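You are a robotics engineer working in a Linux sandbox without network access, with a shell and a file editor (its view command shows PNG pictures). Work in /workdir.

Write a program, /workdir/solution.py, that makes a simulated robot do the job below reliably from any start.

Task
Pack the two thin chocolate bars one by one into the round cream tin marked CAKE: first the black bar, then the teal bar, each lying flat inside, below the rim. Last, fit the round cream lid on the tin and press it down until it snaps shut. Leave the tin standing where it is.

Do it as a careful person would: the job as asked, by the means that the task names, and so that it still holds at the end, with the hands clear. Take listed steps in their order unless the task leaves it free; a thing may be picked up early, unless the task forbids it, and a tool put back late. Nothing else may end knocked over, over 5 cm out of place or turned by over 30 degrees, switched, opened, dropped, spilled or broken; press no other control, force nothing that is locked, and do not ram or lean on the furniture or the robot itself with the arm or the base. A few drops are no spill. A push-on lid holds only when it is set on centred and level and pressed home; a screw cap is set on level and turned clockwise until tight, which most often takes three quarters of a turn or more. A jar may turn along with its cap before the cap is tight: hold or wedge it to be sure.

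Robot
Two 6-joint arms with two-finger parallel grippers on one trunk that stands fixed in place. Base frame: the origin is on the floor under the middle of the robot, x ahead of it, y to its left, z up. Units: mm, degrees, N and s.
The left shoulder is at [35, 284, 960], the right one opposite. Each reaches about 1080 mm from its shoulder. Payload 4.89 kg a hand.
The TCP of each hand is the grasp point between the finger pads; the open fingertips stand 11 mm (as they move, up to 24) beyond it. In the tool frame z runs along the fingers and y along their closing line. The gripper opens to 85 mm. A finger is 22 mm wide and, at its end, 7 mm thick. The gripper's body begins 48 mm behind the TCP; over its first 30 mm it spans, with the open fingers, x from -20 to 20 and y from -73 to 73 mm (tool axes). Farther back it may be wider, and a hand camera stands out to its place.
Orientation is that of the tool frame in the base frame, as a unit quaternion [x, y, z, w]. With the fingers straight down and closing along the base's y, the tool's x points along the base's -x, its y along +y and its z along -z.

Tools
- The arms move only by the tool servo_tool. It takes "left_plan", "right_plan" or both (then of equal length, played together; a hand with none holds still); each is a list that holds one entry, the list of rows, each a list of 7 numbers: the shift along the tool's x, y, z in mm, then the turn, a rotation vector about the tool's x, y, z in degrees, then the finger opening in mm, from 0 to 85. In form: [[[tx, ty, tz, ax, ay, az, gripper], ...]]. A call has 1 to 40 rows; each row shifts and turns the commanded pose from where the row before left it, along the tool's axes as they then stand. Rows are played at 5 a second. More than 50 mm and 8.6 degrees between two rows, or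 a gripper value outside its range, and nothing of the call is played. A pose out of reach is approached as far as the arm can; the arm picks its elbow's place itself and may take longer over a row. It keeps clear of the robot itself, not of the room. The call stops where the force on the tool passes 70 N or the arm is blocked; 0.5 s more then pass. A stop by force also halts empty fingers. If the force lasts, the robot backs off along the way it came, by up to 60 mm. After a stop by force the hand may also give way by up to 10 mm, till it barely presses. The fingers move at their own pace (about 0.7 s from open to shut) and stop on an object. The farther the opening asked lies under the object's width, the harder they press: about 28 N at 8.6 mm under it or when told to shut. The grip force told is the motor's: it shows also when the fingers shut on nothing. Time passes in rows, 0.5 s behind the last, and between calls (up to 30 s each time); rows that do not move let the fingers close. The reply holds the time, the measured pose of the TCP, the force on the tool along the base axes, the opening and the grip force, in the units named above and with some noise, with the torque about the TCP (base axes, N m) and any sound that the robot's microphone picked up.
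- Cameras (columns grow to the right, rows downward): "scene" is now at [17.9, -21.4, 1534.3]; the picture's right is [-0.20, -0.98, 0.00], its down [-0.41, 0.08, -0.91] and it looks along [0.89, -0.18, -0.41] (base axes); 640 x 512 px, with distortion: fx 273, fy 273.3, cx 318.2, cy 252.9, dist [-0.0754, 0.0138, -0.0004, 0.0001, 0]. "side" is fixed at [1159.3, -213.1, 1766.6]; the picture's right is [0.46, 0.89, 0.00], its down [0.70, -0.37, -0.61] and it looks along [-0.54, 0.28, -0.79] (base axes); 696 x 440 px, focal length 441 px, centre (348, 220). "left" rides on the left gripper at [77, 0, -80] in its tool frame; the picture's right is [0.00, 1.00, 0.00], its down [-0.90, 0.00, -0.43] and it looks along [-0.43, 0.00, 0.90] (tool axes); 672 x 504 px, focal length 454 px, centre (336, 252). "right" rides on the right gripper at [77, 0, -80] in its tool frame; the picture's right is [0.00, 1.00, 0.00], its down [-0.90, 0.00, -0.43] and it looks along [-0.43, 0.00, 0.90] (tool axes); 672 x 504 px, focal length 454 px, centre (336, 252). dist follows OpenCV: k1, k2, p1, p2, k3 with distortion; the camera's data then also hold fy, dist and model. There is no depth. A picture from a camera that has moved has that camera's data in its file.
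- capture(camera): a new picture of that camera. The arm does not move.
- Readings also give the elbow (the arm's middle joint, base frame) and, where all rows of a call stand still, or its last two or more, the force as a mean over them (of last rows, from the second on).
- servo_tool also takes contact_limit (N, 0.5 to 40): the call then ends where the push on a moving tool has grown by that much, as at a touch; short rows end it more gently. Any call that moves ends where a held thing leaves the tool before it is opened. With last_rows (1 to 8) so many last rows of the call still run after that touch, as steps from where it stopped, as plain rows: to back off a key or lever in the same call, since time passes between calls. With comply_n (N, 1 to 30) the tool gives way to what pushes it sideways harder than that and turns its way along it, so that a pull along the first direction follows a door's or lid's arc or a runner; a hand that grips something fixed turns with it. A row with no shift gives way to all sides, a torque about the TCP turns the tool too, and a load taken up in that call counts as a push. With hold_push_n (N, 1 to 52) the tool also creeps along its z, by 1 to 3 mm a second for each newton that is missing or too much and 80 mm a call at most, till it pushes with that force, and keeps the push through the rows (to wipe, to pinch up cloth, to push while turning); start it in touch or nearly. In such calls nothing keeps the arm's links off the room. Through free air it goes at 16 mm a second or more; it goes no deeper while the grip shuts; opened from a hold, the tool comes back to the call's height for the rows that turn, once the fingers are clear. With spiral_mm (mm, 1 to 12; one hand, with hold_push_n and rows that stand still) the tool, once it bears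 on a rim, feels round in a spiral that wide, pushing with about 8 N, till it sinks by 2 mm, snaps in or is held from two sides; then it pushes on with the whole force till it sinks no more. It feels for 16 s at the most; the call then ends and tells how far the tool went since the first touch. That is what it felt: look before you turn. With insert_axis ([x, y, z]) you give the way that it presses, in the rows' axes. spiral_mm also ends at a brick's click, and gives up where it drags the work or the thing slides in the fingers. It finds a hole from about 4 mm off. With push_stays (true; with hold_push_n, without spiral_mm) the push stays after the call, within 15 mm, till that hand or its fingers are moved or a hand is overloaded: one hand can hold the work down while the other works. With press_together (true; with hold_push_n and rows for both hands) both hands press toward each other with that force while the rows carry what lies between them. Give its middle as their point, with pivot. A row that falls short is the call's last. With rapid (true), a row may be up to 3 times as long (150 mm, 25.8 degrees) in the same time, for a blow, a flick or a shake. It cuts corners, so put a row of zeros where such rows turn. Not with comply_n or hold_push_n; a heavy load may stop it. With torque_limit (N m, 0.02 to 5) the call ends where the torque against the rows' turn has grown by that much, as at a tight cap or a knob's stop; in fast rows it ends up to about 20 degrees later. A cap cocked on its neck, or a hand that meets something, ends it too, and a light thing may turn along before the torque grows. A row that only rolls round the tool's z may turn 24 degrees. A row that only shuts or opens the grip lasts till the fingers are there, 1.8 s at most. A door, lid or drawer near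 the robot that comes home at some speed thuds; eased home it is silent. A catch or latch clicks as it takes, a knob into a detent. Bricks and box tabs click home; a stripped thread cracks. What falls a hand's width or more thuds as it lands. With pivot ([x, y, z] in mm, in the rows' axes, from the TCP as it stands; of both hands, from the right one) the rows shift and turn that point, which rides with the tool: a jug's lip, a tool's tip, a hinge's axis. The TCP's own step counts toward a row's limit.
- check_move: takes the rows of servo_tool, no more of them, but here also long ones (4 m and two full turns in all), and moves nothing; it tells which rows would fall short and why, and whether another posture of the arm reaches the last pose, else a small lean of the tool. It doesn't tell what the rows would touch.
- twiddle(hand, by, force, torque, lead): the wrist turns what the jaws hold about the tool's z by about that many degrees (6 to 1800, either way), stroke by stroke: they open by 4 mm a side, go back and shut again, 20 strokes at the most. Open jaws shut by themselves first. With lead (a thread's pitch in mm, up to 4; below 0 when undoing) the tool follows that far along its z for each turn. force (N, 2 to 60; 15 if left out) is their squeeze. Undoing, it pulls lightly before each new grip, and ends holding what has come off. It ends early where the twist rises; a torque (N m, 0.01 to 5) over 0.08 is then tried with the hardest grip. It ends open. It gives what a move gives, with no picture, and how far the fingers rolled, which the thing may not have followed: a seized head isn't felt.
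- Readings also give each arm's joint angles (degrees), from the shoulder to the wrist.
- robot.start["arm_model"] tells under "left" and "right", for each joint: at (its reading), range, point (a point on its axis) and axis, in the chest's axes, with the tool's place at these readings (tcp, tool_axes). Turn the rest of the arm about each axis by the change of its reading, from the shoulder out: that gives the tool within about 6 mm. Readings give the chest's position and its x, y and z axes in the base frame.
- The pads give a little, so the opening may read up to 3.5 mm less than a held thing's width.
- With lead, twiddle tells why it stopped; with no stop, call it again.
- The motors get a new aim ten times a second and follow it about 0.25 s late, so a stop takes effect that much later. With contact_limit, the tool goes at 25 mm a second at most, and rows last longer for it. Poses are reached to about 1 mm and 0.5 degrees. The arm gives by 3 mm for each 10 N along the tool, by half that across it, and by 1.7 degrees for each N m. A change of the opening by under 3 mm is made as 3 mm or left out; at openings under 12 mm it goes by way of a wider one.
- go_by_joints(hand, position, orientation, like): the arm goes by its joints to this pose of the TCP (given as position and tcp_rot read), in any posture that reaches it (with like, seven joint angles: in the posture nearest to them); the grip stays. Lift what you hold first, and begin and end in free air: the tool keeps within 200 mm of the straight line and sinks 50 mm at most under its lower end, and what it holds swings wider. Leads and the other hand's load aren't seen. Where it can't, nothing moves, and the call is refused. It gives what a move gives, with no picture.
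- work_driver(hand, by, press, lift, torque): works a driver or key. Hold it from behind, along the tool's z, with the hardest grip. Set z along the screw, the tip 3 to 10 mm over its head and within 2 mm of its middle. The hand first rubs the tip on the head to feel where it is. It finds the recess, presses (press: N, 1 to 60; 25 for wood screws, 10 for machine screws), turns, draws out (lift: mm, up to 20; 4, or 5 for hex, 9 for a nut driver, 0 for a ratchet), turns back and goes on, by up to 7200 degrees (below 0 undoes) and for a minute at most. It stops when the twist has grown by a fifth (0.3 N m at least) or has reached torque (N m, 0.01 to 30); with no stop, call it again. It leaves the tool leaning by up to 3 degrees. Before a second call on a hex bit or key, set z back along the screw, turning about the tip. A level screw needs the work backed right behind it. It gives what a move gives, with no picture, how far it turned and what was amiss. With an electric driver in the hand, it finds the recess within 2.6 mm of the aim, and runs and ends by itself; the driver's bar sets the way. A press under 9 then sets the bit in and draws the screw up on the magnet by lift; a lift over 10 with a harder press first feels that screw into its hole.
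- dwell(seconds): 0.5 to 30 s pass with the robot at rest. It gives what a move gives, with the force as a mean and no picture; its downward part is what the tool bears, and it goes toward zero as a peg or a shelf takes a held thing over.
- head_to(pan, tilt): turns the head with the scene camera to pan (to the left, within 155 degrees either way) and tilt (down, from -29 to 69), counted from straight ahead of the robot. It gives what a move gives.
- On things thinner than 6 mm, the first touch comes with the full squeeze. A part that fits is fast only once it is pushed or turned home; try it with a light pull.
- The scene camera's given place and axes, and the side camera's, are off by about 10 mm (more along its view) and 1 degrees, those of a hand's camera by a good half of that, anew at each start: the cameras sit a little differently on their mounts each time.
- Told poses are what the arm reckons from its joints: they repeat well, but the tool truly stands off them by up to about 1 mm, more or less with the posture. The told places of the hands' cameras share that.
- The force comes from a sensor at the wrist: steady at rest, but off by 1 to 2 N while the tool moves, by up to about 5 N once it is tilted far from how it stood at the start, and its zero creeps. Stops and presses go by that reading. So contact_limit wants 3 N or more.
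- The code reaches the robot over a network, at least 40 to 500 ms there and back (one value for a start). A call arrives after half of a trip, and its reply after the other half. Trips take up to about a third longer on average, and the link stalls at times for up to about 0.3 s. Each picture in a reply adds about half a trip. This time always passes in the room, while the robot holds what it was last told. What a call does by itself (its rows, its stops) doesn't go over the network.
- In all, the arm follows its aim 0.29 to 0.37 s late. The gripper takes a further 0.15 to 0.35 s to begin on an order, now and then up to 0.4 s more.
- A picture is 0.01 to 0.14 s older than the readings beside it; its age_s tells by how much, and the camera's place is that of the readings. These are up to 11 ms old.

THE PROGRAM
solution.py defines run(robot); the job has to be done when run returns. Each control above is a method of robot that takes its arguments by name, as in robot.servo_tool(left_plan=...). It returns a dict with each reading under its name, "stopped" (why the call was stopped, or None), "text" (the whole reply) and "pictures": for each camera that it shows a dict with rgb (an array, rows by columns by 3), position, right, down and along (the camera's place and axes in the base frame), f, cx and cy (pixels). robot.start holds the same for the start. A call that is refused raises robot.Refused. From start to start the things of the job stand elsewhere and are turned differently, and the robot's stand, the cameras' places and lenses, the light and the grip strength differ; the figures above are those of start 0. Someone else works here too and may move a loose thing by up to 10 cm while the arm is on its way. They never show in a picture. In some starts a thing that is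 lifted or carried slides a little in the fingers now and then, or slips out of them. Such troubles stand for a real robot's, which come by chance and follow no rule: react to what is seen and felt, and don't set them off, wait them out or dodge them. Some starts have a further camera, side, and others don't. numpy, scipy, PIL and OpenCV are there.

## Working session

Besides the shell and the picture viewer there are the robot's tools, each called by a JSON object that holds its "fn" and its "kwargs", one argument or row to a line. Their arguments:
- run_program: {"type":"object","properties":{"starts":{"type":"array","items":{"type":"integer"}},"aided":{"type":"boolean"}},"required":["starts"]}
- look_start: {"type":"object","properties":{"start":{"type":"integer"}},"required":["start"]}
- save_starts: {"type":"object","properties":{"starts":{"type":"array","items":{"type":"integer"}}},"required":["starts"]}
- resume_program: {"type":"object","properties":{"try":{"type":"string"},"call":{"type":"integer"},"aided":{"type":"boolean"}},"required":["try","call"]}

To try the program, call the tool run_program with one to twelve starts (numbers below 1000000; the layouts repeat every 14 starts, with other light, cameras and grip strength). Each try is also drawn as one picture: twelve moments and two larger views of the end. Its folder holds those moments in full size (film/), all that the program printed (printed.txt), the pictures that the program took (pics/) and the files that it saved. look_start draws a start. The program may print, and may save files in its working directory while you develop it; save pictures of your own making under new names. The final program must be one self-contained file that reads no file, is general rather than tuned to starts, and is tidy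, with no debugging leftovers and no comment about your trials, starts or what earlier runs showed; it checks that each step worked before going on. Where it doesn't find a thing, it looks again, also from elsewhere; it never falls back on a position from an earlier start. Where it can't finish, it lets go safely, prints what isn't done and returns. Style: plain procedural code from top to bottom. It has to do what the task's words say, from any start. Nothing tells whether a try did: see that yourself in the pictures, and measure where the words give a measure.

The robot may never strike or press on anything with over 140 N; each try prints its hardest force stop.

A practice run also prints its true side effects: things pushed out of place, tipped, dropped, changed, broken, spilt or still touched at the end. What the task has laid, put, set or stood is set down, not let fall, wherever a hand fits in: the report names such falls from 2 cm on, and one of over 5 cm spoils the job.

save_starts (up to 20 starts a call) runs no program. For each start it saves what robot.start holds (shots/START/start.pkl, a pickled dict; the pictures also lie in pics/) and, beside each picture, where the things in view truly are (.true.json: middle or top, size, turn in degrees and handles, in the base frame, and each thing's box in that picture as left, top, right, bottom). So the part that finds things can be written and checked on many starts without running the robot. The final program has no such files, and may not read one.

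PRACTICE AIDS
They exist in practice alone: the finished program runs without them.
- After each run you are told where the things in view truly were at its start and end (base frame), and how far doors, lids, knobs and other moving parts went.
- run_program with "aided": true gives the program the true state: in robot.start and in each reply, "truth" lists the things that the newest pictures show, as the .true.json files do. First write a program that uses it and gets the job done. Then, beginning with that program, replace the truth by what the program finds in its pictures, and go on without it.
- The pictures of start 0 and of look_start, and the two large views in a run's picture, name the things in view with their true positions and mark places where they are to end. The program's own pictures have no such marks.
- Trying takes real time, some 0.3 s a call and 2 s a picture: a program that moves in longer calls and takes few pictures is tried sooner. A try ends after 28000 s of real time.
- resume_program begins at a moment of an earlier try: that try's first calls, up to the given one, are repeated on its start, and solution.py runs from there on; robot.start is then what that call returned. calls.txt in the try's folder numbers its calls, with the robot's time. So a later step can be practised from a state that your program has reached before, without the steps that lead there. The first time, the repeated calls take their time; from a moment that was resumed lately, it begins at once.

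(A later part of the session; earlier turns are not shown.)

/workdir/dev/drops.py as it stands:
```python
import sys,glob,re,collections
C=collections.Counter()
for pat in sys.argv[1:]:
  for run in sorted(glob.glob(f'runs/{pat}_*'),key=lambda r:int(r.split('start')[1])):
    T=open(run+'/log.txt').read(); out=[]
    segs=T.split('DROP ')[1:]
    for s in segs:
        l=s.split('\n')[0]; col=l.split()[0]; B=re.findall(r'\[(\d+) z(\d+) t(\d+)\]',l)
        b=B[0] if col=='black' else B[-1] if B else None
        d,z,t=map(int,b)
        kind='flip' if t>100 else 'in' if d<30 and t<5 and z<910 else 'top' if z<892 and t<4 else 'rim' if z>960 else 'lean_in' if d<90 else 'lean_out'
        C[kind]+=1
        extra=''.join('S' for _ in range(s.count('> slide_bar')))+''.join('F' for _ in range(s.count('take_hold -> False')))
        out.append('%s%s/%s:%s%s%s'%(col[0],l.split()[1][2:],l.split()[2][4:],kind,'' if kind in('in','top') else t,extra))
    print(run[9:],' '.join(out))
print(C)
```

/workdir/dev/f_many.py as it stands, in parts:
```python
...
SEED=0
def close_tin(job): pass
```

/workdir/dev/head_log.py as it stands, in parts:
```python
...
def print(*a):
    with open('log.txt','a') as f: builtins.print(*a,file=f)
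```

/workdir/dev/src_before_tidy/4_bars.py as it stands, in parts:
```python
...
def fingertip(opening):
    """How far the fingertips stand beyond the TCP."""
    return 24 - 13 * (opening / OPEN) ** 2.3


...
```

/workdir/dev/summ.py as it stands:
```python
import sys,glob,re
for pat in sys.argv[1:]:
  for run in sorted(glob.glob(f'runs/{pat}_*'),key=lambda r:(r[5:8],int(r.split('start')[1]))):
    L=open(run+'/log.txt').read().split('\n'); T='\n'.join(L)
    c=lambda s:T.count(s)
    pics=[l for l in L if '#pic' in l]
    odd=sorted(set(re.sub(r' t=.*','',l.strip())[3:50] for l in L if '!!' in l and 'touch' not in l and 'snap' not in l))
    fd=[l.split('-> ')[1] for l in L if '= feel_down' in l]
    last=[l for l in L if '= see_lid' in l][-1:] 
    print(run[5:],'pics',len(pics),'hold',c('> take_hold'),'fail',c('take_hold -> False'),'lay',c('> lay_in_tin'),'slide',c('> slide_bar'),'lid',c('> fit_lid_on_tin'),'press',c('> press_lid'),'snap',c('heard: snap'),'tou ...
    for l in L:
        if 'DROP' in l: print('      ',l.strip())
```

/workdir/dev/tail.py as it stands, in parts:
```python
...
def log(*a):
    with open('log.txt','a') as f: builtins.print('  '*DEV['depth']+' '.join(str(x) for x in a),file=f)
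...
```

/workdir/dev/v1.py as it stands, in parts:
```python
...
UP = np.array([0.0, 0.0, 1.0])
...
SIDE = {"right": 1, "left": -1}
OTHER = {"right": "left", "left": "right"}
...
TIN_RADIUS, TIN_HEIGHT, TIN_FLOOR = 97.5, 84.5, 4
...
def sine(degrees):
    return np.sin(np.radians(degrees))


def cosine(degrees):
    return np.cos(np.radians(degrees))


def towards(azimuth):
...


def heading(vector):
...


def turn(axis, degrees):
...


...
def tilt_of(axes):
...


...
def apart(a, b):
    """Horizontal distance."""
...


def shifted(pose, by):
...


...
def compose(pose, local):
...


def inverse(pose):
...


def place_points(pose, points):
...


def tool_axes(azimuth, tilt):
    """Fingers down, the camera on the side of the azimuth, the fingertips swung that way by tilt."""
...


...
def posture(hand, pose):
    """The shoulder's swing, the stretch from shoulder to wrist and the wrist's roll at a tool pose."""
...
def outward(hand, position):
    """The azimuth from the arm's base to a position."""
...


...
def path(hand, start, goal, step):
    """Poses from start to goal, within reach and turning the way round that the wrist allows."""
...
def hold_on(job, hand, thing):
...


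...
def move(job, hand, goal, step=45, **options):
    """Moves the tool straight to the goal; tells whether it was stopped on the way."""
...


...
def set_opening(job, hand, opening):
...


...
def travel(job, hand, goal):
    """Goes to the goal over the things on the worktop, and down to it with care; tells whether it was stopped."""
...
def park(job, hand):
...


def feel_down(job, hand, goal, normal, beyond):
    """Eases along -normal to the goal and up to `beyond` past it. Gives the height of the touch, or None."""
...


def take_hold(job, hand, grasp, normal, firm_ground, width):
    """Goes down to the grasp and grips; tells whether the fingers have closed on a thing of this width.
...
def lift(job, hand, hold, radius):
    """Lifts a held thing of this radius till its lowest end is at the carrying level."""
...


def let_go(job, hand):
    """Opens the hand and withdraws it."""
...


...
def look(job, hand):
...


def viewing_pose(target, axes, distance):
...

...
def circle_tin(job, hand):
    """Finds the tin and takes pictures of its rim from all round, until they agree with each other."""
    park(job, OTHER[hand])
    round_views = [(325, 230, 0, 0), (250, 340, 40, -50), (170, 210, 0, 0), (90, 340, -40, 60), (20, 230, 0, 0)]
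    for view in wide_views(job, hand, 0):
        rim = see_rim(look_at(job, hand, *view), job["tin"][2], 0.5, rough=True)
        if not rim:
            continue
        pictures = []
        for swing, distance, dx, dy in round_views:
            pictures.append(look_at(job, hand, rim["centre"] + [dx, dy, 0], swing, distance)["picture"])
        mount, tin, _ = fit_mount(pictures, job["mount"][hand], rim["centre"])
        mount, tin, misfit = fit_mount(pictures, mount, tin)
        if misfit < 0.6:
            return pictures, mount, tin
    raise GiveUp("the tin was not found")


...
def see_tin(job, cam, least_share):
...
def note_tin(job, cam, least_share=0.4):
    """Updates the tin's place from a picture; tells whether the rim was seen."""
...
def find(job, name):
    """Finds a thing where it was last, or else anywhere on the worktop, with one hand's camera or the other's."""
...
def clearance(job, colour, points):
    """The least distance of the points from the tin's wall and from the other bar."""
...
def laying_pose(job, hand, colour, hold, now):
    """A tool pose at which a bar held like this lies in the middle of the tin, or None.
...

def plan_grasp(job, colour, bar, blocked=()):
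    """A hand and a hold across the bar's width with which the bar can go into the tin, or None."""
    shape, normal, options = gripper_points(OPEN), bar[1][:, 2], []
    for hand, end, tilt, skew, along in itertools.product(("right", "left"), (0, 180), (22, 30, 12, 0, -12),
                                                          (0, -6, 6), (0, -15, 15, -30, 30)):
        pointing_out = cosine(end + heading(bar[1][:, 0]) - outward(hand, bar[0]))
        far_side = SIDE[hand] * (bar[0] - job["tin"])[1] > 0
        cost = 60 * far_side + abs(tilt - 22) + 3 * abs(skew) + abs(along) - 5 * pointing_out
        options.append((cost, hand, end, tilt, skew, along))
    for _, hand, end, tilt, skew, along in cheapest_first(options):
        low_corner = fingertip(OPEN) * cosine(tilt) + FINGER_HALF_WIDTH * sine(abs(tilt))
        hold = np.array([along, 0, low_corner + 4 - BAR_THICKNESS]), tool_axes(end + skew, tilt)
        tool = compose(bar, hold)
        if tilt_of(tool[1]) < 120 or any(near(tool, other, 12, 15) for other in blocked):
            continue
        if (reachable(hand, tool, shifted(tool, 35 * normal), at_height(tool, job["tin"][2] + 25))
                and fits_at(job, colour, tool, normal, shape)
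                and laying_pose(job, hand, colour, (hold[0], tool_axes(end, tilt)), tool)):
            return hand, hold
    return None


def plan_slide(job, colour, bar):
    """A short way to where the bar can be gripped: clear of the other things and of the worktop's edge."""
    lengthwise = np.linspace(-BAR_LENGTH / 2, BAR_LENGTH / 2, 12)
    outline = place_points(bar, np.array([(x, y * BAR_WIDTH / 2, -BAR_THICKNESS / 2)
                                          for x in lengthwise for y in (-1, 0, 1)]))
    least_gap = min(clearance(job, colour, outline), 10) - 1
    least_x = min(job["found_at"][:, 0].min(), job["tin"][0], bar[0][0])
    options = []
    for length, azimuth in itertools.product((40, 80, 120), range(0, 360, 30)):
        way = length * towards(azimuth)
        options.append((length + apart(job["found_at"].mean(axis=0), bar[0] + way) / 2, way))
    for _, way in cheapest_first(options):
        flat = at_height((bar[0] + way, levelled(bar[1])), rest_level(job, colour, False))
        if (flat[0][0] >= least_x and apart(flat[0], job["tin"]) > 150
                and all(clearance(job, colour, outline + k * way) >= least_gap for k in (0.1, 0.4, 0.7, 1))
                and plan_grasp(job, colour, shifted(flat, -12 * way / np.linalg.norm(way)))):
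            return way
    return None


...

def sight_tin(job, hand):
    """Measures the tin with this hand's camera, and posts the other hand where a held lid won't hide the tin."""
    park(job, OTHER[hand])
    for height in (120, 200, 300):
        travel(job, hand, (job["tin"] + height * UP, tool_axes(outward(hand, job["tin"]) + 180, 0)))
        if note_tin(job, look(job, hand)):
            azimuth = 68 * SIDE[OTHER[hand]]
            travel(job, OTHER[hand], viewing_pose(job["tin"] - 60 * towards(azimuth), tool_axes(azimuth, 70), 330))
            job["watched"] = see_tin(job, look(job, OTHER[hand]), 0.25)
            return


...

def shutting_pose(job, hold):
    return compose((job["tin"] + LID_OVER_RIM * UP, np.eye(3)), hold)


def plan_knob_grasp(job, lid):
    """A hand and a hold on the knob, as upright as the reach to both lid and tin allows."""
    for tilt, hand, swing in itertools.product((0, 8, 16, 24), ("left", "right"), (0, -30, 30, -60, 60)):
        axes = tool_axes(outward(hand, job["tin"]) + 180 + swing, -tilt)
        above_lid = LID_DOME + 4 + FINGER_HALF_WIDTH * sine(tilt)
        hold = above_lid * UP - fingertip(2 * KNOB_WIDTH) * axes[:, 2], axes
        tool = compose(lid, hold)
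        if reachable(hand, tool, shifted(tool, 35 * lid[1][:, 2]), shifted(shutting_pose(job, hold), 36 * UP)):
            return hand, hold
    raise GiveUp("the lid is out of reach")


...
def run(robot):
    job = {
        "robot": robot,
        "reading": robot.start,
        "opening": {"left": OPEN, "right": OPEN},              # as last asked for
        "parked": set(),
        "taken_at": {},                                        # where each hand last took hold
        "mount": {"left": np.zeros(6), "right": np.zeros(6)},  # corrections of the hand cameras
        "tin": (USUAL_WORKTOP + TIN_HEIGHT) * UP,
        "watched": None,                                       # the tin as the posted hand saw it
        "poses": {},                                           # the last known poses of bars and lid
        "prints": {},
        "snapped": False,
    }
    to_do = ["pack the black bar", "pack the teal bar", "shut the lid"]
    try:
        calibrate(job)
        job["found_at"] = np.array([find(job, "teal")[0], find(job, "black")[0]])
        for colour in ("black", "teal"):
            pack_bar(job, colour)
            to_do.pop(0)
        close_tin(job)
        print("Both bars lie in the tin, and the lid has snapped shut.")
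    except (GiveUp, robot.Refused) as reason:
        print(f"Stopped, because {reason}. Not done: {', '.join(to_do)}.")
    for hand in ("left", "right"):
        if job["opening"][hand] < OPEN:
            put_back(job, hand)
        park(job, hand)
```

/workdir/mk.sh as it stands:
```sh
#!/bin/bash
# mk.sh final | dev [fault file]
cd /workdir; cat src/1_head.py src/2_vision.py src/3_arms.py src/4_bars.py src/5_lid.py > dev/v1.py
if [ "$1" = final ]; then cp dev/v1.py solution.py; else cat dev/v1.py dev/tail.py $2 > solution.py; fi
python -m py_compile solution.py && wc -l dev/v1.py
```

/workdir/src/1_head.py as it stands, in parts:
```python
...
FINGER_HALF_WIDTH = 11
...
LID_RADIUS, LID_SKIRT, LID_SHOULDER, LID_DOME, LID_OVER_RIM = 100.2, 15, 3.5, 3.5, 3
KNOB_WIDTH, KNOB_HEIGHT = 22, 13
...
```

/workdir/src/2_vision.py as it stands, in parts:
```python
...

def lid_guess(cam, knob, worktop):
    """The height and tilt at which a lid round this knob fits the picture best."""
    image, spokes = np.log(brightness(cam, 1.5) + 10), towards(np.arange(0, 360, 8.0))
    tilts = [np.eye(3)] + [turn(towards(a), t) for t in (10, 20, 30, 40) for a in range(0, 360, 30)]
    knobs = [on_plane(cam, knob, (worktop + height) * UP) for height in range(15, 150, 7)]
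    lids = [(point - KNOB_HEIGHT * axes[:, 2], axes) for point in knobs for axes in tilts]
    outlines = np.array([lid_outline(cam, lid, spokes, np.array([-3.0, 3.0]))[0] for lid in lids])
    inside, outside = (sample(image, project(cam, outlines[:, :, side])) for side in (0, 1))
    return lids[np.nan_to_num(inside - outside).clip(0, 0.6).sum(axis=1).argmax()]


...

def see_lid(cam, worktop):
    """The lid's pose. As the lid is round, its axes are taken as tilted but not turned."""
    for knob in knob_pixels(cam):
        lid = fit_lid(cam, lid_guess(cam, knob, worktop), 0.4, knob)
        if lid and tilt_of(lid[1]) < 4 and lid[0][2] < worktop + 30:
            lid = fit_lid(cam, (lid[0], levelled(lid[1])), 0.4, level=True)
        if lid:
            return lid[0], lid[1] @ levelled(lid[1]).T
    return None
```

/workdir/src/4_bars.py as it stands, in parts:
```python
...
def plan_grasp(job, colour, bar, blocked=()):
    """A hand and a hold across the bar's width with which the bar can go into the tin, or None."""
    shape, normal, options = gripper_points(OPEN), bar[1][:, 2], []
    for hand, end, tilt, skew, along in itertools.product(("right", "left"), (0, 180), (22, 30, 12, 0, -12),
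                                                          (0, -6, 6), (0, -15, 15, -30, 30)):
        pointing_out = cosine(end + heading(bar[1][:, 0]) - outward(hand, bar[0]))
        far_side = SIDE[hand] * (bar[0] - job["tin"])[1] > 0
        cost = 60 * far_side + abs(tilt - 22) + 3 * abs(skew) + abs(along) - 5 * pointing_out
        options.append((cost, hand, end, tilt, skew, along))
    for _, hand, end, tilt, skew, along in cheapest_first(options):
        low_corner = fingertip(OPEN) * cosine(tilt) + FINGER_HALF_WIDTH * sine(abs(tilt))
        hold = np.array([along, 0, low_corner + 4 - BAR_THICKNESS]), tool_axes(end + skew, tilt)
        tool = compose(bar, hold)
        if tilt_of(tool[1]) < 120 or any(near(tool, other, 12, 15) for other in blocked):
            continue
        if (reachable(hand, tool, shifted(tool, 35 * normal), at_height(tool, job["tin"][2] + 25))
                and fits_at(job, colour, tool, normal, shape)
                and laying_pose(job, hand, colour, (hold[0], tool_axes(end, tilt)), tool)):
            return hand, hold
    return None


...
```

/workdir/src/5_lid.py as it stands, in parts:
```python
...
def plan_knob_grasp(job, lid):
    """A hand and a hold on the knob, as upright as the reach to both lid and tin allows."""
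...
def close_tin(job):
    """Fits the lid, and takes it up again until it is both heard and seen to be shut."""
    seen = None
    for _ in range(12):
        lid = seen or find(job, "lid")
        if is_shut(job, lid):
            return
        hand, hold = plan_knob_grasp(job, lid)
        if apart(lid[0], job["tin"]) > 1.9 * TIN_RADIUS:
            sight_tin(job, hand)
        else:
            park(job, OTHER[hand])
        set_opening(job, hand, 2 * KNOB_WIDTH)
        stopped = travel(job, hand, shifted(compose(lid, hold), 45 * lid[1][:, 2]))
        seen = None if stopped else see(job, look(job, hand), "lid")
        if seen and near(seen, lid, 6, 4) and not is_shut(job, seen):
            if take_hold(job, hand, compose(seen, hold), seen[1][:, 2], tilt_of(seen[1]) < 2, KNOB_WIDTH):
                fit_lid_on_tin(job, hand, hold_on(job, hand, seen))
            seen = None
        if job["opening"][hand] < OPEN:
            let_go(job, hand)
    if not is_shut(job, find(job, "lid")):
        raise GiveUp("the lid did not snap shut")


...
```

```bash
cd /workdir; python - <<'E'
def sub(f,a,b):
    s=open(f).read(); assert s.count(a)==1,(f,a,s.count(a)); open(f,'w').write(s.replace(a,b))
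L='src/5_lid.py'
s=open(L).read(); i=s.index('def sight_tin('); j=s.index('def shutting_pose(')
s=s[:i]+'''def post_watch(job, hand):
    """Posts a hand aside of the tin, where its camera sees the rim under a held lid."""
    azimuth = 68 * SIDE[hand]
    travel(job, hand, viewing_pose(job["tin"] - 60 * towards(azimuth), tool_axes(azimuth, 70), 330))


def sight_tin(job, hand):
    """Measures the open tin with this hand's camera, and notes how the posted hand's camera differs."""
    for height in (120, 200, 300):
        travel(job, hand, (job["tin"] + height * UP, tool_axes(outward(hand, job["tin"]) + 180, 0)))
        if note_tin(job, look(job, hand)):
            post_watch(job, OTHER[hand])
            watched = see_tin(job, look(job, OTHER[hand]), 0.25)
            if watched is not None:
                job["watch_offset"] = watched - job["tin"]
            return


def follow_tin(job, posted_hand):
    """Updates the tin's place if the posted hand sees that it has shifted."""
    watched = see_tin(job, look(job, posted_hand), 0.25)
    if watched is not None and apart(watched - job["watch_offset"], job["tin"]) > 1.5:
        job["tin"] = watched - job["watch_offset"]


'''+s[j:]
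open(L,'w').write(s)
sub(L,'''            park(job, OTHER[hand])
        set_opening''','''            post_watch(job, OTHER[hand])
        set_opening''')
sub(L,'''    for tilt, hand, swing in itertools.product((0, 8, 16, 24), ("left", "right"), (0, -30, 30, -60, 60)):
''','''    hands = ("right", "left") if lid[0][1] < job["tin"][1] - TIN_RADIUS else ("left", "right")
    for hand, tilt, swing in itertools.product(hands, (0, 8, 16, 24), (0, -30, 30, -60, 60)):
''')
sub(L,'''        "watched": None,                                       # the tin as the posted hand saw it
''','''        "watch_offset": np.zeros(3),                           # between the two cameras' views of the tin
''')
E
cat > dev/lint.py <<'E'
import ast,re,builtins
s=open('dev/v1.py').read(); t=ast.parse(s)
names=[n.name for n in t.body if isinstance(n,(ast.FunctionDef,ast.ClassDef))]+[x.id for n in t.body if isinstance(n,ast.Assign) for y in n.targets for x in ast.walk(y) if isinstance(x,ast.Name)]
imports=[a.asname or a.name for n in t.body if isinstance(n,(ast.Import,ast.ImportFrom)) for a in n.names]
loads=[x.id for x in ast.walk(t) if isinstance(x,ast.Name) and isinstance(x.ctx,ast.Load)]
print('unused',[n for n in names+imports if n not in loads],'dups',[n for n in set(names) if names.count(n)>1])
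for f in t.body:
    if isinstance(f,ast.FunctionDef):
        st={x.id for x in ast.walk(f) if isinstance(x,ast.Name) and isinstance(x.ctx,ast.Store)}|{x.arg for x in ast.walk(f) if isinstance(x,ast.arg)}|{x.name for x in ast.walk(f) if isinstance(x,ast.ExceptHandler)}
        ld={x.id for x in ast.walk(f) if isinstance(x,ast.Name) and isinstance(x.ctx,ast.Load)}
        u=ld-st-set(names)-set(imports)-set(dir(builtins)); v=st-ld-{'_'}; w=st&set(names)
        if u or v or w: print(f.name,'undefined',u,'unused',v,'shadows',w)
print('long',[i+1 for i,l in enumerate(s.split('\n')) if len(l)>120])
E
cat > dev/f_mix.py <<'E'
E
cat dev/f_many.py | sed 's/^SEED=0/SEED=1/; s/^def close_tin(job): pass//; s/^LEFT=.*/LEFT={"black":3,"teal":3}/' > dev/f_mix.py; sed "s/^DROP=.*/DROP={'black':None,'teal':None,'lid':(10,200)}/" dev/f_drop.py >> dev/f_mix.py; ./mk.sh dev dev/f_mix.py; python dev/lint.py
```

```text
1129 dev/v1.py
unused ['run'] dups []
lid_guess undefined set() unused set() shadows {'worktop'}
see_lid undefined set() unused set() shadows {'worktop'}
long []
```

{"fn": "run_program", "kwargs": {
  "starts": [8,13,10,0,2,9,20,26],
  "aided": true
}}

```text
start 8: the program ran to its end; ended at 506 s after 253 calls; force stops 0; side effects: none; picture: runs/015_start8/film.png
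truly, at the start (base frame, mm): chocolate bar middle [730.0, -95.0, 887.0], turned 42.0 degrees; cake box top [820.0, 100.0, 884.0], turned -90.0 degrees; chocolate bar middle [746.0, -278.0, 887.0], turned 6.0 degrees; biscuit tin middle [820.0, 100.0, 922.0], turned -90.0 degrees; lid middle [790.0, 340.0, 897.0], turned -90.0 degrees
truly, at the end (base frame, mm): chocolate bar middle [820.0, 103.0, 891.0], turned 65.0 degrees; cake box top [819.0, 102.0, 884.0], turned -90.0 degrees; chocolate bar middle [818.0, 102.0, 903.0], turned -96.0 degrees; biscuit tin middle [819.0, 102.0, 922.0], turned -90.0 degrees
truly, parts that move: baking cupboard drawer slides from 0 (shut) to 475 (open) mm: 0 at the start, 0 to 0 on the way, 0 at the end; oven door turns from 0 (shut) to 88 (open) degrees: -0 at the start, -0 to -0 on the way, -0 at the end; crockery cupboard door turns from 0 (shut) to 108 (open) degrees: 0 at the start, 0 to 0 on the way, 0 at the end
Both bars lie in the tin, and the lid has snapped shut.

start 13: the program ran to its end; ended at 600 s after 284 calls; force stops 0; side effects: none; picture: runs/015_start13/film.png
truly, at the start (base frame, mm): chocolate bar middle [756.0, -89.0, 887.0], turned -32.0 degrees; cake box top [796.0, 122.0, 884.0], turned -86.0 degrees; chocolate bar middle [780.0, -300.0, 887.0], turned -90.0 degrees; biscuit tin middle [796.0, 122.0, 922.0], turned -86.0 degrees; lid middle [790.0, 340.0, 897.0], turned -90.0 degrees
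truly, at the end (base frame, mm): chocolate bar middle [794.0, 121.0, 891.0], turned -106.0 degrees; cake box top [794.0, 122.0, 884.0], turned -87.0 degrees; chocolate bar middle [794.0, 121.0, 903.0], turned -84.0 degrees; biscuit tin middle [794.0, 122.0, 922.0], turned -87.0 degrees
truly, parts that move: baking cupboard drawer slides from 0 (shut) to 475 (open) mm: 0 at the start, 0 to 0 on the way, 0 at the end; oven door turns from 0 (shut) to 88 (open) degrees: -0 at the start, -0 to -0 on the way, -0 at the end
Both bars lie in the tin, and the lid has snapped shut.

start 10: the program ran to its end; ended at 613 s after 261 calls; force stops 0; side effects: none; picture: runs/015_start10/film.png
truly, at the start (base frame, mm): chocolate bar middle [748.0, -131.0, 887.0], turned 155.0 degrees; cake box top [768.0, 67.0, 884.0], turned 100.0 degrees; chocolate bar middle [742.0, -307.0, 887.0], turned -48.0 degrees; biscuit tin middle [768.0, 67.0, 922.0], turned 100.0 degrees; lid middle [790.0, 340.0, 897.0], turned -90.0 degrees
truly, at the end (base frame, mm): chocolate bar middle [768.0, 69.0, 891.0], turned 105.0 degrees; cake box top [768.0, 67.0, 884.0], turned 100.0 degrees; chocolate bar middle [769.0, 68.0, 903.0], turned -13.0 degrees; biscuit tin middle [768.0, 67.0, 922.0], turned 100.0 degrees
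truly, parts that move: baking cupboard drawer slides from 0 (shut) to 475 (open) mm: 0 at the start, 0 to 0 on the way, 0 at the end; oven door turns from 0 (shut) to 88 (open) degrees: -0 at the start, -0 to -0 on the way, -0 at the end; crockery cupboard door turns from 0 (shut) to 108 (open) degrees: 0 at the start, 0 to 0 on the way, 0 at the end
Both bars lie in the tin, and the lid has snapped shut.

start 0: the program ran to its end; ended at 666 s after 278 calls; force stops 0; side effects: none; picture: runs/015_start0/film.png
truly, at the start (base frame, mm): chocolate bar middle [820.0, -95.0, 887.0], turned 113.0 degrees; cake box top [809.0, 116.0, 884.0], turned 86.0 degrees; chocolate bar middle [754.0, -289.0, 887.0], turned -98.0 degrees; biscuit tin middle [809.0, 116.0, 922.0], turned 86.0 degrees
truly, at the end (base frame, mm): chocolate bar middle [810.0, 122.0, 891.0], turned -93.0 degrees; cake box top [808.0, 118.0, 884.0], turned 85.0 degrees; chocolate bar middle [807.0, 118.0, 904.0], turned -122.0 degrees; biscuit tin middle [808.0, 118.0, 922.0], turned 85.0 degrees
truly, parts that move: baking cupboard drawer slides from 0 (shut) to 475 (open) mm: 0 at the start, 0 to 0 on the way, 0 at the end; crockery cupboard door turns from 0 (shut) to 108 (open) degrees: 0 at the start, 0 to 0 on the way, 0 at the end
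Both bars lie in the tin, and the lid has snapped shut.

start 2: the program ran to its end; ended at 679 s after 288 calls; force stops 0; side effects: none; picture: runs/015_start2/film.png
truly, at the start (base frame, mm): chocolate bar middle [742.0, -40.0, 887.0], turned 34.0 degrees; cake box top [820.0, 150.0, 884.0], turned -90.0 degrees; chocolate bar middle [721.0, -208.0, 887.0], turned 162.0 degrees; biscuit tin middle [820.0, 150.0, 922.0], turned -90.0 degrees
truly, at the end (base frame, mm): chocolate bar middle [820.0, 152.0, 891.0], turned 45.0 degrees; cake box top [820.0, 151.0, 884.0], turned -90.0 degrees; chocolate bar middle [820.0, 151.0, 903.0], turned -161.0 degrees; biscuit tin middle [820.0, 151.0, 922.0], turned -90.0 degrees; oven glove middle [757.0, -519.0, 894.0], turned -86.0 degrees
truly, parts that move: baking cupboard drawer slides from 0 (shut) to 475 (open) mm: 0 at the start, 0 to 0 on the way, 0 at the end; crockery cupboard door turns from 0 (shut) to 108 (open) degrees: 0 at the start, 0 to 0 on the way, 0 at the end
Both bars lie in the tin, and the lid has snapped shut.

start 9: the program ran to its end; ended at 522 s after 257 calls; force stops 0; side effects: none; picture: runs/015_start9/film.png
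truly, at the start (base frame, mm): chocolate bar middle [794.0, -182.0, 887.0], turned 180.0 degrees; cake box top [814.0, 49.0, 884.0], turned 80.0 degrees; chocolate bar middle [741.0, -367.0, 887.0], turned 82.0 degrees; biscuit tin middle [814.0, 49.0, 922.0], turned 80.0 degrees
truly, at the end (base frame, mm): chocolate bar middle [813.0, 50.0, 891.0], turned -94.0 degrees; cake box top [814.0, 49.0, 884.0], turned 80.0 degrees; chocolate bar middle [814.0, 50.0, 903.0], turned 77.0 degrees; biscuit tin middle [814.0, 49.0, 922.0], turned 80.0 degrees
truly, parts that move: baking cupboard drawer slides from 0 (shut) to 475 (open) mm: 0 at the start, 0 to 0 on the way, 0 at the end; oven door turns from 0 (shut) to 88 (open) degrees: -0 at the start, -0 to -0 on the way, -0 at the end; crockery cupboard door turns from 0 (shut) to 108 (open) degrees: 0 at the start, 0 to 0 on the way, 0 at the end
Both bars lie in the tin, and the lid has snapped shut.

start 20: the program ran to its end; ended at 616 s after 290 calls; force stops 0; side effects: none; picture: runs/015_start20/film.png
truly, at the start (base frame, mm): chocolate bar middle [684.0, -103.0, 887.0], turned -178.0 degrees; cake box top [720.0, 139.0, 884.0], turned -9.0 degrees; chocolate bar middle [747.0, -249.0, 887.0], turned -21.0 degrees; biscuit tin middle [720.0, 139.0, 922.0], turned -9.0 degrees
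truly, at the end (base frame, mm): chocolate bar middle [718.0, 140.0, 891.0], turned 82.0 degrees; cake box top [719.0, 139.0, 884.0], turned -8.0 degrees; chocolate bar middle [718.0, 138.0, 903.0], turned -84.0 degrees; biscuit tin middle [719.0, 139.0, 922.0], turned -8.0 degrees; oven glove middle [706.0, -519.0, 894.0], turned -86.0 degrees
truly, parts that move: baking cupboard drawer slides from 0 (shut) to 475 (open) mm: 0 at the start, 0 to 0 on the way, 0 at the end; oven door turns from 0 (shut) to 88 (open) degrees: -0 at the start, -0 to -0 on the way, -0 at the end; crockery cupboard door turns from 0 (shut) to 108 (open) degrees: 0 at the start, 0 to 0 on the way, 0 at the end
Both bars lie in the tin, and the lid has snapped shut.

start 26: the program ran to its end; ended at 534 s after 224 calls; force stops 0; side effects: chocolate tipped; picture: runs/015_start26/film.png
truly, at the start (base frame, mm): chocolate bar middle [830.0, -70.0, 887.0], turned -90.0 degrees; cake box top [775.0, 145.0, 884.0], turned 92.0 degrees; chocolate bar middle [850.0, -260.0, 887.0], turned -70.0 degrees; biscuit tin middle [775.0, 145.0, 922.0], turned 92.0 degrees
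truly, at the end (base frame, mm): chocolate bar middle [771.0, 144.0, 891.0], turned -107.0 degrees; cake box top [775.0, 145.0, 884.0], turned 92.0 degrees; chocolate bar middle [779.0, 155.0, 903.0], turned -14.0 degrees; biscuit tin middle [775.0, 145.0, 922.0], turned 92.0 degrees
truly, parts that move: baking cupboard drawer slides from 0 (shut) to 475 (open) mm: 0 at the start, 0 to 0 on the way, 0 at the end; oven door turns from 0 (shut) to 88 (open) degrees: -0 at the start, -0 to -0 on the way, -0 at the end; crockery cupboard door turns from 0 (shut) to 108 (open) degrees: 0 at the start, 0 to 0 on the way, 0 at the end
Stopped, because the teal bar was not found. Not done: pack the teal bar, shut the lid.
```

```bash
cd /workdir; sed -i 's/^    segs=T.split(.DROP .)\[1:\]/    segs=[s for s in T.split("DROP ")[1:] if not s.startswith("lid")]/' dev/drops.py; python dev/drops.py 015; grep -c "lay_in_tin left" runs/015*/log.txt | tr '\n' ' '; python dev/summ.py 015 | grep -v "DROP [bt]" | sed 's/\[choc[^]]*\][^]]*\] //g; s/touch.*end/end/; s/.stopped in row[^,]*,\?//g' | cut -c1-200
```

```text
start0 b128/86:topS b183/56:top b76/1:in t124/6:lean_out32 t64/20:in t27/6:in
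start2 b63/16:inS b165/26:top b131/30:top t126/59:topS t74/66:rim1 t134/50:rim1
start8 b189/12:top b54/2:in b36/4:in t72/5:in t145/16:top t90/19:in
start9 b46/82:rim0 b43/7:in b176/7:top t48/10:in t72/5:in t172/13:lean_out31
start10 b181/66:top b87/16:in b185/12:top t23/57:in t131/64:rim3 t71/71:rim3
start13 b59/85:in b84/52:rim1 b114/15:top t87/11:top t107/13:top t57/16:in
start20 b69/74:rim1 b101/23:top b126/7:lean_out31 t150/73:topS t120/75:rim3 t183/1:top
start26 b134/23:top b138/26:top b139/24:top t166/75:topS t40/79:flip178
Counter({'top': 20, 'in': 15, 'rim': 8, 'lean_out': 3, 'flip': 1})
runs/015_start0/log.txt:1 runs/015_start10/log.txt:0 runs/015_start13/log.txt:1 runs/015_start2/log.txt:0 runs/015_start20/log.txt:0 runs/015_start26/log.txt:0 runs/015_start8/log.txt:1 runs/015_start9/log.txt:0 015_start0 pics 60 hold 10 fail 0 lay 2 slide 1 lid 2 press 1 snap 1 end  966.2 0.4>t ['heard: thud', 
       DROP lid d=148 [lid rel [ 18. 145.] z943 y-88 t29]
015_start2 pics 63 hold 11 fail 0 lay 2 slide 2 lid 2 press 1 snap 1 end  967.4 0.3>t ['heard: thud', 'right hand out of reach, approached as far as t',  
       DROP lid d=103 [lid rel [-21. 136.] z945 y-90 t30]
015_start8 pics 55 hold 10 fail 0 lay 2 slide 0 lid 2 press 1 snap 1 end  967.9 0.4>t [
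       DROP lid d=71 [lid rel [-27. 134.] z944 y-97 t29]
015_start9 pics 57 hold 10 fail 0 lay 2 slide 0 lid 2 press 1 snap 1 end  967.8 0.7>t ['heard: thud', 'right hand out of reach, approached as far as t']
       DROP lid d=65 [lid rel [-7. 69.] z973 y-89 t12]
015_start10 pics 59 hold 10 fail 0 lay 2 slide 0 lid 2 press 1 snap 1 end  967.3 0.4>t ['heard: thud', 'left hand out of reach, approached as far as th', 
       DROP lid d=70 [lid rel [  9. 140.] z944 y-89 t29]
015_start13 pics 66 hold 11 fail 0 lay 2 slide 0 lid 2 press 1 snap 1 end  966.  0.4>t ['heard: thud', 'right hand out of reach, approached as far as t',  
       DROP lid d=99 [lid rel [  2. 140.] z944 y-89 t29]
015_start20 pics 66 hold 11 fail 0 lay 3 slide 1 lid 2 press 1 snap 1 end  964.9 0.2>t ['heard: thud', 'right hand out of reach, approached as far as t',  
       DROP lid d=192 [lid rel [ 19. 209.] z897 y-94 t0]
015_start26 pics 66 hold 6 fail 0 lay 1 slide 1 lid 0 press 0 snap 0 end  ['heard: thud']
```

```bash
cd /workdir; cat > dev/t_plan2.py <<'E'
import sys; sys.path.insert(0,'dev')
import v1
from v1 import *
from multiprocessing import Pool
src=open('dev/v1.py').read()
def variant(a,b):
    s=src[src.index('def plan_grasp('):src.index('def plan_slide(')]; assert a in s
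    g=dict(vars(v1)); exec(s.replace(a,b),g); return g['plan_grasp']
A='cosine(end + heading(bar[1][:, 0]) - outward(hand, bar[0]))'
V={'out':variant(A,A),'tin':variant(A,'cosine(end + heading(bar[1][:, 0]) - heading(job["tin"] - bar[0]))'),'sin':variant(A,'SIDE[hand]*sine(end + heading(bar[1][:, 0]) - outward(hand, bar[0]))'),
'sgn':variant(A,'np.sign(SIDE[hand]*sine(end + heading(bar[1][:, 0]) - outward(hand, bar[0])))')}
def work(i):
    r=np.random.default_rng(i)
    tin=np.array([r.uniform(720,830),r.uniform(10,150),964.5])
    while True:
        p=np.array([r.uniform(680,860),tin[1]-r.uniform(190,420),893]); bar=(p,turn(UP,r.uniform(0,360)))
        job={'tin':tin,'poses':{'black':(tin-73*UP,np.eye(3))},'found_at':np.array([[780,-300,893.],[750,-110,893.]])}
        out=place_points(bar,np.array([(x,y,-6) for x in np.linspace(-82,82,9) for y in(-38,38)]))
        if clearance(job,'teal',out)>12: break
    res=[]
    for f in V.values():
        g=f(job,'teal',bar)
        if not g: res.append([np.nan]*4); continue
        hand,hold=g; now=shifted(compose(bar,hold),108*UP); l=laying_pose(job,hand,'teal',hold,now) or laying_pose(job,hand,'teal',(hold[0],tool_axes(round(heading(hold[1][:,0])/180)*180,180-tilt_of(hold[1]))),now)
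        P=path(hand,now,shifted(l,91*UP),40); q=min(P,key=lambda q:abs(apart(compose(q,inverse(hold))[0],tin)-45))
        ang=abs((heading(compose(q,inverse(hold))[1][:,0])-heading(tin-p)+90)%180-90)
        res.append([ang,len(P)-1,180-tilt_of(hold[1]),posture(hand,compose(bar,hold))[1]])
    return res
R=np.array(Pool(2).map(work,range(400)))
for i,k in enumerate(V): print(k,'none',np.isnan(R[:,i,0]).sum(),'ang>60: %.2f'%np.mean(R[:,i,0]>60),'ang>70: %.2f'%np.mean(R[:,i,0]>70),'rows %.1f'%np.nanmean(R[:,i,1]),'tilt22 %.2f'%np.mean(abs(R[:,i,2]-22)<1),'tilt<20 %.2f'%np.mean(R[:,i,2]<20),'stretch>795 %.2f'%np.mean(R[:,i,3]>795))
E
python dev/t_plan2.py; grep -B3 "out of reach" runs/015_start9/log.txt runs/015_start10/log.txt runs/015_start2/log.txt | cut -c1-140 | head -30
```

```text
out none 0 ang>60: 0.24 ang>70: 0.17 rows 8.7 tilt22 1.00 tilt<20 0.00 stretch>795 0.00
tin none 0 ang>60: 0.06 ang>70: 0.04 rows 8.9 tilt22 0.99 tilt<20 0.01 stretch>795 0.00
sin none 0 ang>60: 0.04 ang>70: 0.03 rows 9.2 tilt22 0.99 tilt<20 0.01 stretch>795 0.00
sgn none 0 ang>60: 0.02 ang>70: 0.01 rows 9.3 tilt22 0.96 tilt<20 0.04 stretch>795 0.00
runs/015_start9/log.txt-    !! touch [0.2, 0.1, 0.0] [0.4, -0.7, 1.1] t=103.9
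runs/015_start9/log.txt-    = feel_down right -> -3.18
runs/015_start9/log.txt-  = take_hold -> True
runs/015_start9/log.txt:  !! right hand out of reach, approached as far as the arm can: row 5 (row 5: joint 6 at its end (1 is at the shoul 
runs/015_start9/log.txt:  !! right hand out of reach, approached as far as the arm can: row 1 (row 1: joint 6 at its end (1 is at the shoul 
--
runs/015_start10/log.txt-  > take_hold left <[772.7  69.1 915.3] yaw-27.2 tilt-22.0> [0. 0. 1.] False 76
runs/015_start10/log.txt-    = feel_down left -> None
runs/015_start10/log.txt-  = take_hold -> True
runs/015_start10/log.txt:  !! left hand out of reach, approached as far as the arm can: row 1 (row 1: joint 6 at its end (1 is at the should
--
runs/015_start2/log.txt-    !! touch [0.1, 0.4, -0.1] [0.7, -1.4, 0.5] t=301.1
runs/015_start2/log.txt-    = feel_down right -> -3.92
runs/015_start2/log.txt-  = take_hold -> True
runs/015_start2/log.txt:  !! right hand out of reach, approached as far as the arm can: row 5 (row 5: joint 6 at its end (1 is at the shoul 
--
runs/015_start2/log.txt-  > take_hold right <[801.9  74.3 982.5] yaw17.4 tilt-21.1> [0. 0. 1.] False 76
runs/015_start2/log.txt-    = feel_down right -> None
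runs/015_start2/log.txt-  = take_hold -> True
runs/015_start2/log.txt:  !! right hand out of reach, approached as far as the arm can: row 4 (row 4: joint 6 at its end (1 is at the shoul 
runs/015_start2/log.txt:  !! right hand out of reach, approached as far as the arm can: row 1 (row 1: joint 6 at its end (1 is at the shoul 
```

```bash
cd /workdir; python - <<'E'
def sub(f,a,b):
    s=open(f).read(); assert s.count(a)==1,(f,a,s.count(a)); open(f,'w').write(s.replace(a,b))
sub('src/4_bars.py','''        pointing_out = cosine(end + heading(bar[1][:, 0]) - outward(hand, bar[0]))
''','''        facing_tin = cosine(end + heading(bar[1][:, 0]) - heading(job["tin"] - bar[0]))
''')
sub('src/4_bars.py','5 * pointing_out','5 * facing_tin')
s=open('src/2_vision.py').read()
s=s.replace('def lid_guess(cam, knob, worktop)','def lid_guess(cam, knob, ground)').replace('(worktop + height)','(ground + height)').replace('def see_lid(cam, worktop)','def see_lid(cam, ground)').replace('lid_guess(cam, knob, worktop)','lid_guess(cam, knob, ground)').replace('< worktop + 30','< ground + 30')
open('src/2_vision.py','w').write(s)
E
cat > dev/f_rightlid.py <<'E'

# test set-up: the lid is first moved to the right of the tin
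_ct=close_tin
def close_tin(job):
    lid=find(job,'lid'); hand='left'
    goal=(np.array([750,job['tin'][1]-250,lid[0][2]]),np.eye(3))
    axes=tool_axes(outward(hand,goal[0])+180,-20)
    hold=(LID_DOME+4+FINGER_HALF_WIDTH*sine(20))*UP-fingertip(44)*axes[:,2],axes
    set_opening(job,hand,44); travel(job,hand,shifted(compose(lid,hold),45*UP))
    if take_hold(job,hand,compose(lid,hold),UP,True,KNOB_WIDTH):
        hold=hold_on(job,hand,lid); lift(job,hand,hold,100)
        move(job,hand,shifted(compose(goal,hold),110*UP)); move(job,hand,shifted(compose(goal,hold),25*UP))
        feel_down(job,hand,compose(goal,hold),UP,8)
    let_go(job,hand); log('MOVED')
    del job['poses']['lid']; _ct(job)
E
./mk.sh dev dev/f_rightlid.py; python dev/lint.py
```

```text
1129 dev/v1.py
unused ['run'] dups []
long []
```

{"fn": "run_program", "kwargs": {
  "starts": [3,4,7,34],
  "aided": true
}}

```text
start 3: the program ran to its end; ended at 557 s after 290 calls; force stops 0; side effects: none; picture: runs/016_start3/film.png
truly, at the start (base frame, mm): chocolate bar middle [742.0, -121.0, 887.0], turned 91.0 degrees; cake box top [753.0, 100.0, 884.0], turned 17.0 degrees; chocolate bar middle [780.0, -300.0, 887.0], turned -90.0 degrees; biscuit tin middle [753.0, 100.0, 922.0], turned 17.0 degrees; lid middle [790.0, 340.0, 897.0], turned -90.0 degrees
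truly, at the end (base frame, mm): chocolate bar middle [753.0, 101.0, 891.0], turned 91.0 degrees; cake box top [753.0, 100.0, 884.0], turned 17.0 degrees; chocolate bar middle [754.0, 99.0, 903.0], turned -75.0 degrees; biscuit tin middle [753.0, 100.0, 922.0], turned 17.0 degrees
truly, parts that move: baking cupboard drawer slides from 0 (shut) to 475 (open) mm: 0 at the start, 0 to 0 on the way, 0 at the end; oven door turns from 0 (shut) to 88 (open) degrees: -0 at the start, -0 to -0 on the way, -0 at the end
Stopped, because the lid did not snap shut. Not done: shut the lid.

start 4: the program ran to its end; ended at 314 s after 141 calls; force stops 0; side effects: none; picture: runs/016_start4/film.png
truly, at the start (base frame, mm): chocolate bar middle [701.0, -116.0, 887.0], turned 102.0 degrees; cake box top [744.0, 110.0, 884.0], turned 88.0 degrees; chocolate bar middle [763.0, -317.0, 887.0], turned -145.0 degrees; biscuit tin middle [744.0, 110.0, 922.0], turned 88.0 degrees
truly, at the end (base frame, mm): chocolate bar middle [743.0, 112.0, 891.0], turned 78.0 degrees; cake box top [743.0, 110.0, 884.0], turned 88.0 degrees; chocolate bar middle [744.0, 109.0, 903.0], turned -89.0 degrees; biscuit tin middle [743.0, 110.0, 922.0], turned 88.0 degrees; oven glove middle [707.0, -569.0, 894.0], turned -86.0 degrees
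truly, parts that move: baking cupboard drawer slides from 0 (shut) to 475 (open) mm: 0 at the start, 0 to 0 on the way, 0 at the end; oven door turns from 0 (shut) to 88 (open) degrees: -0 at the start, -0 to -0 on the way, -0 at the end; crockery cupboard door turns from 0 (shut) to 108 (open) degrees: 0 at the start, 0 to 0 on the way, 0 at the end
Both bars lie in the tin, and the lid has snapped shut.

start 7: the program ran to its end; ended at 421 s after 274 calls; force stops 12, the hardest at 96 N; side effects: none; picture: runs/016_start7/film.png
truly, at the start (base frame, mm): chocolate bar middle [800.0, -71.0, 887.0], turned 35.0 degrees; cake box top [820.0, 150.0, 884.0], turned -90.0 degrees; chocolate bar middle [813.0, -246.0, 887.0], turned 5.0 degrees; biscuit tin middle [820.0, 150.0, 922.0], turned -90.0 degrees
truly, at the end (base frame, mm): chocolate bar middle [821.0, 151.0, 891.0], turned 51.0 degrees; cake box top [820.0, 150.0, 884.0], turned -90.0 degrees; chocolate bar middle [820.0, 149.0, 903.0], turned -139.0 degrees; biscuit tin middle [820.0, 150.0, 922.0], turned -90.0 degrees; oven glove middle [756.0, -519.0, 894.0], turned -86.0 degrees
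truly, parts that move: baking cupboard drawer slides from 0 (shut) to 475 (open) mm: 0 at the start, 0 to 0 on the way, 0 at the end; oven door turns from 0 (shut) to 88 (open) degrees: -0 at the start, -0 to -0 on the way, -0 at the end; crockery cupboard door turns from 0 (shut) to 108 (open) degrees: 0 at the start, 0 to 0 on the way, 0 at the end
Stopped, because the lid did not snap shut. Not done: shut the lid.

start 34: the program ran to its end; ended at 357 s after 171 calls; force stops 0; side effects: none; picture: runs/016_start34/film.png
truly, at the start (base frame, mm): chocolate bar middle [684.0, -103.0, 887.0], turned -178.0 degrees; cake box top [720.0, 139.0, 884.0], turned -8.0 degrees; chocolate bar middle [747.0, -249.0, 887.0], turned -21.0 degrees; biscuit tin middle [720.0, 139.0, 922.0], turned -8.0 degrees
truly, at the end (base frame, mm): chocolate bar middle [718.0, 139.0, 891.0], turned -162.0 degrees; cake box top [720.0, 139.0, 884.0], turned -9.0 degrees; chocolate bar middle [721.0, 138.0, 903.0], turned -86.0 degrees; biscuit tin middle [720.0, 139.0, 922.0], turned -9.0 degrees; oven glove middle [707.0, -519.0, 894.0], turned -86.0 degrees
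truly, parts that move: baking cupboard drawer slides from 0 (shut) to 475 (open) mm: 0 at the start, 0 to 0 on the way, 0 at the end; oven door turns from 0 (shut) to 88 (open) degrees: -0 at the start, -0 to -0 on the way, -0 at the end; crockery cupboard door turns from 0 (shut) to 108 (open) degrees: 0 at the start, 0 to 0 on the way, 0 at the end
Both bars lie in the tin, and the lid has snapped shut.
```

```bash
cd /workdir; for s in 3 7; do echo == $s; awk '/MOVED/{f=1} f' runs/016_start$s/log.txt | sed 's/\[choc[^]]*\][^]]*\] //g; s/\[bisc[^]]*\][^]]*\] //g' | cut -c1-150 | head -34; done
```

```text
== 3
MOVED
> close_tin
  > find lid
    #pic 30 left [bisc [753.0, 100.0, 922.0] y17 t0]
    = see_lid 879.61 -> None
    #pic 31 left [bisc [753.0, 100.0, 922.0] y17 t0]
    = see_lid 879.61 -> None
    #pic 32 left [lid [750.0, -149.0, 897.0] y-90 t0]
    = see_lid 879.61 -> <[ 754.3 -148.6  895.1] yaw-0.0 tilt0.0>
    #pic 33 left [lid [750.0, -149.0, 897.0] y-90 t0]
    = see_lid 879.61 -> <[ 751.1 -149.3  895.8] yaw0.0 tilt0.0>
  = find -> <[ 751.1 -149.3  895.8] yaw0.0 tilt0.0>
  = plan_knob_grasp -> (right,<[-2.4 -1.8 30. ] yaw-143.1 tilt-8.0>)
  > sight_tin right
    !! right hand out of reach, approached as far as the arm can: row 9 (row 9: the arm would meet the other arm; sho t=268.0
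    #pic 34 right [lid [750.0, -149.0, 897.0] y-90 t0]
    !! right hand out of reach, approached as far as the arm can: row 1 (row 1: the arm would meet the other arm; sho t=270.1
    #pic 35 right [lid [750.0, -149.0, 897.0] y-90 t0]
    !! right hand out of reach, approached as far as the arm can: row 1 (row 1: the arm would meet the other arm; sho t=272.3
    #pic 36 right [lid [750.0, -149.0, 897.0] y-90 t0]
  !! right hand out of reach, approached as far as the arm can: row 1 (row 1: the arm would meet the other arm; sho t=277.0
  !! right hand out of reach, approached as far as the arm can: row 1 (row 1: the arm would meet the other arm; sho t=278.4
  #pic 37 right [lid [750.0, -149.0, 897.0] y-90 t0]
  = see_lid 879.61 -> None
  > find lid
    #pic 38 left [lid [750.0, -149.0, 897.0] y-90 t0]
    = see_lid 879.61 -> <[ 751.4 -149.4  895.6] yaw0.0 tilt0.0>
  = find -> <[ 751.4 -149.4  895.6] yaw0.0 tilt0.0>
  = plan_knob_grasp -> (right,<[-2.4 -1.8 30. ] yaw-143.1 tilt-8.0>)
  > sight_tin right
    !! right hand out of reach, approached as far as the arm can: row 9 (row 9: the arm would meet the other arm; sho t=291.8
    #pic 39 right [lid [750.0, -149.0, 897.0] y-90 t0]
    !! right hand out of reach, approached as far as the arm can: row 1 (row 1: the arm would meet the other arm; sho t=293.8
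    #pic 40 right [lid [750.0, -149.0, 897.0] y-90 t0]
== 7
MOVED
> close_tin
  > find lid
    #pic 29 left [bisc [820.0, 150.0, 922.0] y-90 t0]
    = see_lid 880.50 -> None
    #pic 30 left [bisc [820.0, 150.0, 922.0] y-90 t0]
    = see_lid 880.50 -> None
    #pic 31 left [lid [750.0, -101.0, 897.0] y-90 t0]
    = see_lid 880.50 -> <[ 748.7 -100.8  899.1] yaw-0.0 tilt0.0>
    #pic 32 left [lid [750.0, -101.0, 897.0] y-90 t0]
    = see_lid 880.50 -> <[ 749.6 -101.8  897.4] yaw-0.0 tilt0.0>
  = find -> <[ 749.6 -101.8  897.4] yaw-0.0 tilt0.0>
  = plan_knob_grasp -> (right,<[-6.9 -5.2 31.3] yaw-143.2 tilt-24.0>)
  > sight_tin right
    !! right hand out of reach, approached as far as the arm can: row 10 (row 10: the arm would meet the other arm; s t=212.7
    #pic 33 right [lid [750.0, -101.0, 897.0] y-90 t0]
    !! right hand out of reach, approached as far as the arm can: row 1 (row 1: the arm would meet the other arm; sho t=213.8
    #pic 34 right [lid [750.0, -101.0, 897.0] y-90 t0]
    !! right hand out of reach, approached as far as the arm can: row 1 (row 1: the arm would meet the other arm; sho t=214.9
    #pic 35 right [lid [750.0, -101.0, 897.0] y-90 t0]
  !! stops so far: 1, the hardest at 92 N t=218.4
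  !! stopped in row 5 (left hand): the force on the tool passed its limit at 92 N (the readings are from after the  t=218.4
  !! stops so far: 1, the hardest at 92 N t=220.1
  !! stops so far: 1, the hardest at 92 N t=221.7
  > find lid
    !! stops so far: 1, the hardest at 92 N t=224.4
    !! stops so far: 1, the hardest at 92 N t=225.5
    !! stops so far: 1, the hardest at 92 N t=226.3
    #pic 36 left [lid [750.0, -101.0, 897.0] y-90 t0]
    = see_lid 880.50 -> <[ 749.5 -101.3  897.1] yaw-0.0 tilt0.0>
  = find -> <[ 749.5 -101.3  897.1] yaw-0.0 tilt0.0>
  = plan_knob_grasp -> (right,<[-6.9 -5.2 31.3] yaw-143.2 tilt-24.0>)
  > sight_tin right
    !! right hand out of reach, approached as far as the arm can: row 10 (row 10: the arm would meet the other arm; s t=229.4
```

```bash
cd /workdir; python - <<'E'
def sub(f,a,b):
    s=open(f).read(); assert s.count(a)==1,(f,a,s.count(a)); open(f,'w').write(s.replace(a,b))
sub('src/5_lid.py','''        hand, hold = plan_knob_grasp(job, lid)
''','''        hand, hold = plan_knob_grasp(job, lid)
        park(job, OTHER[hand])
''')
E
./mk.sh dev dev/f_rightlid.py; python dev/lint.py
```

```text
1130 dev/v1.py
unused ['run'] dups []
long []
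```

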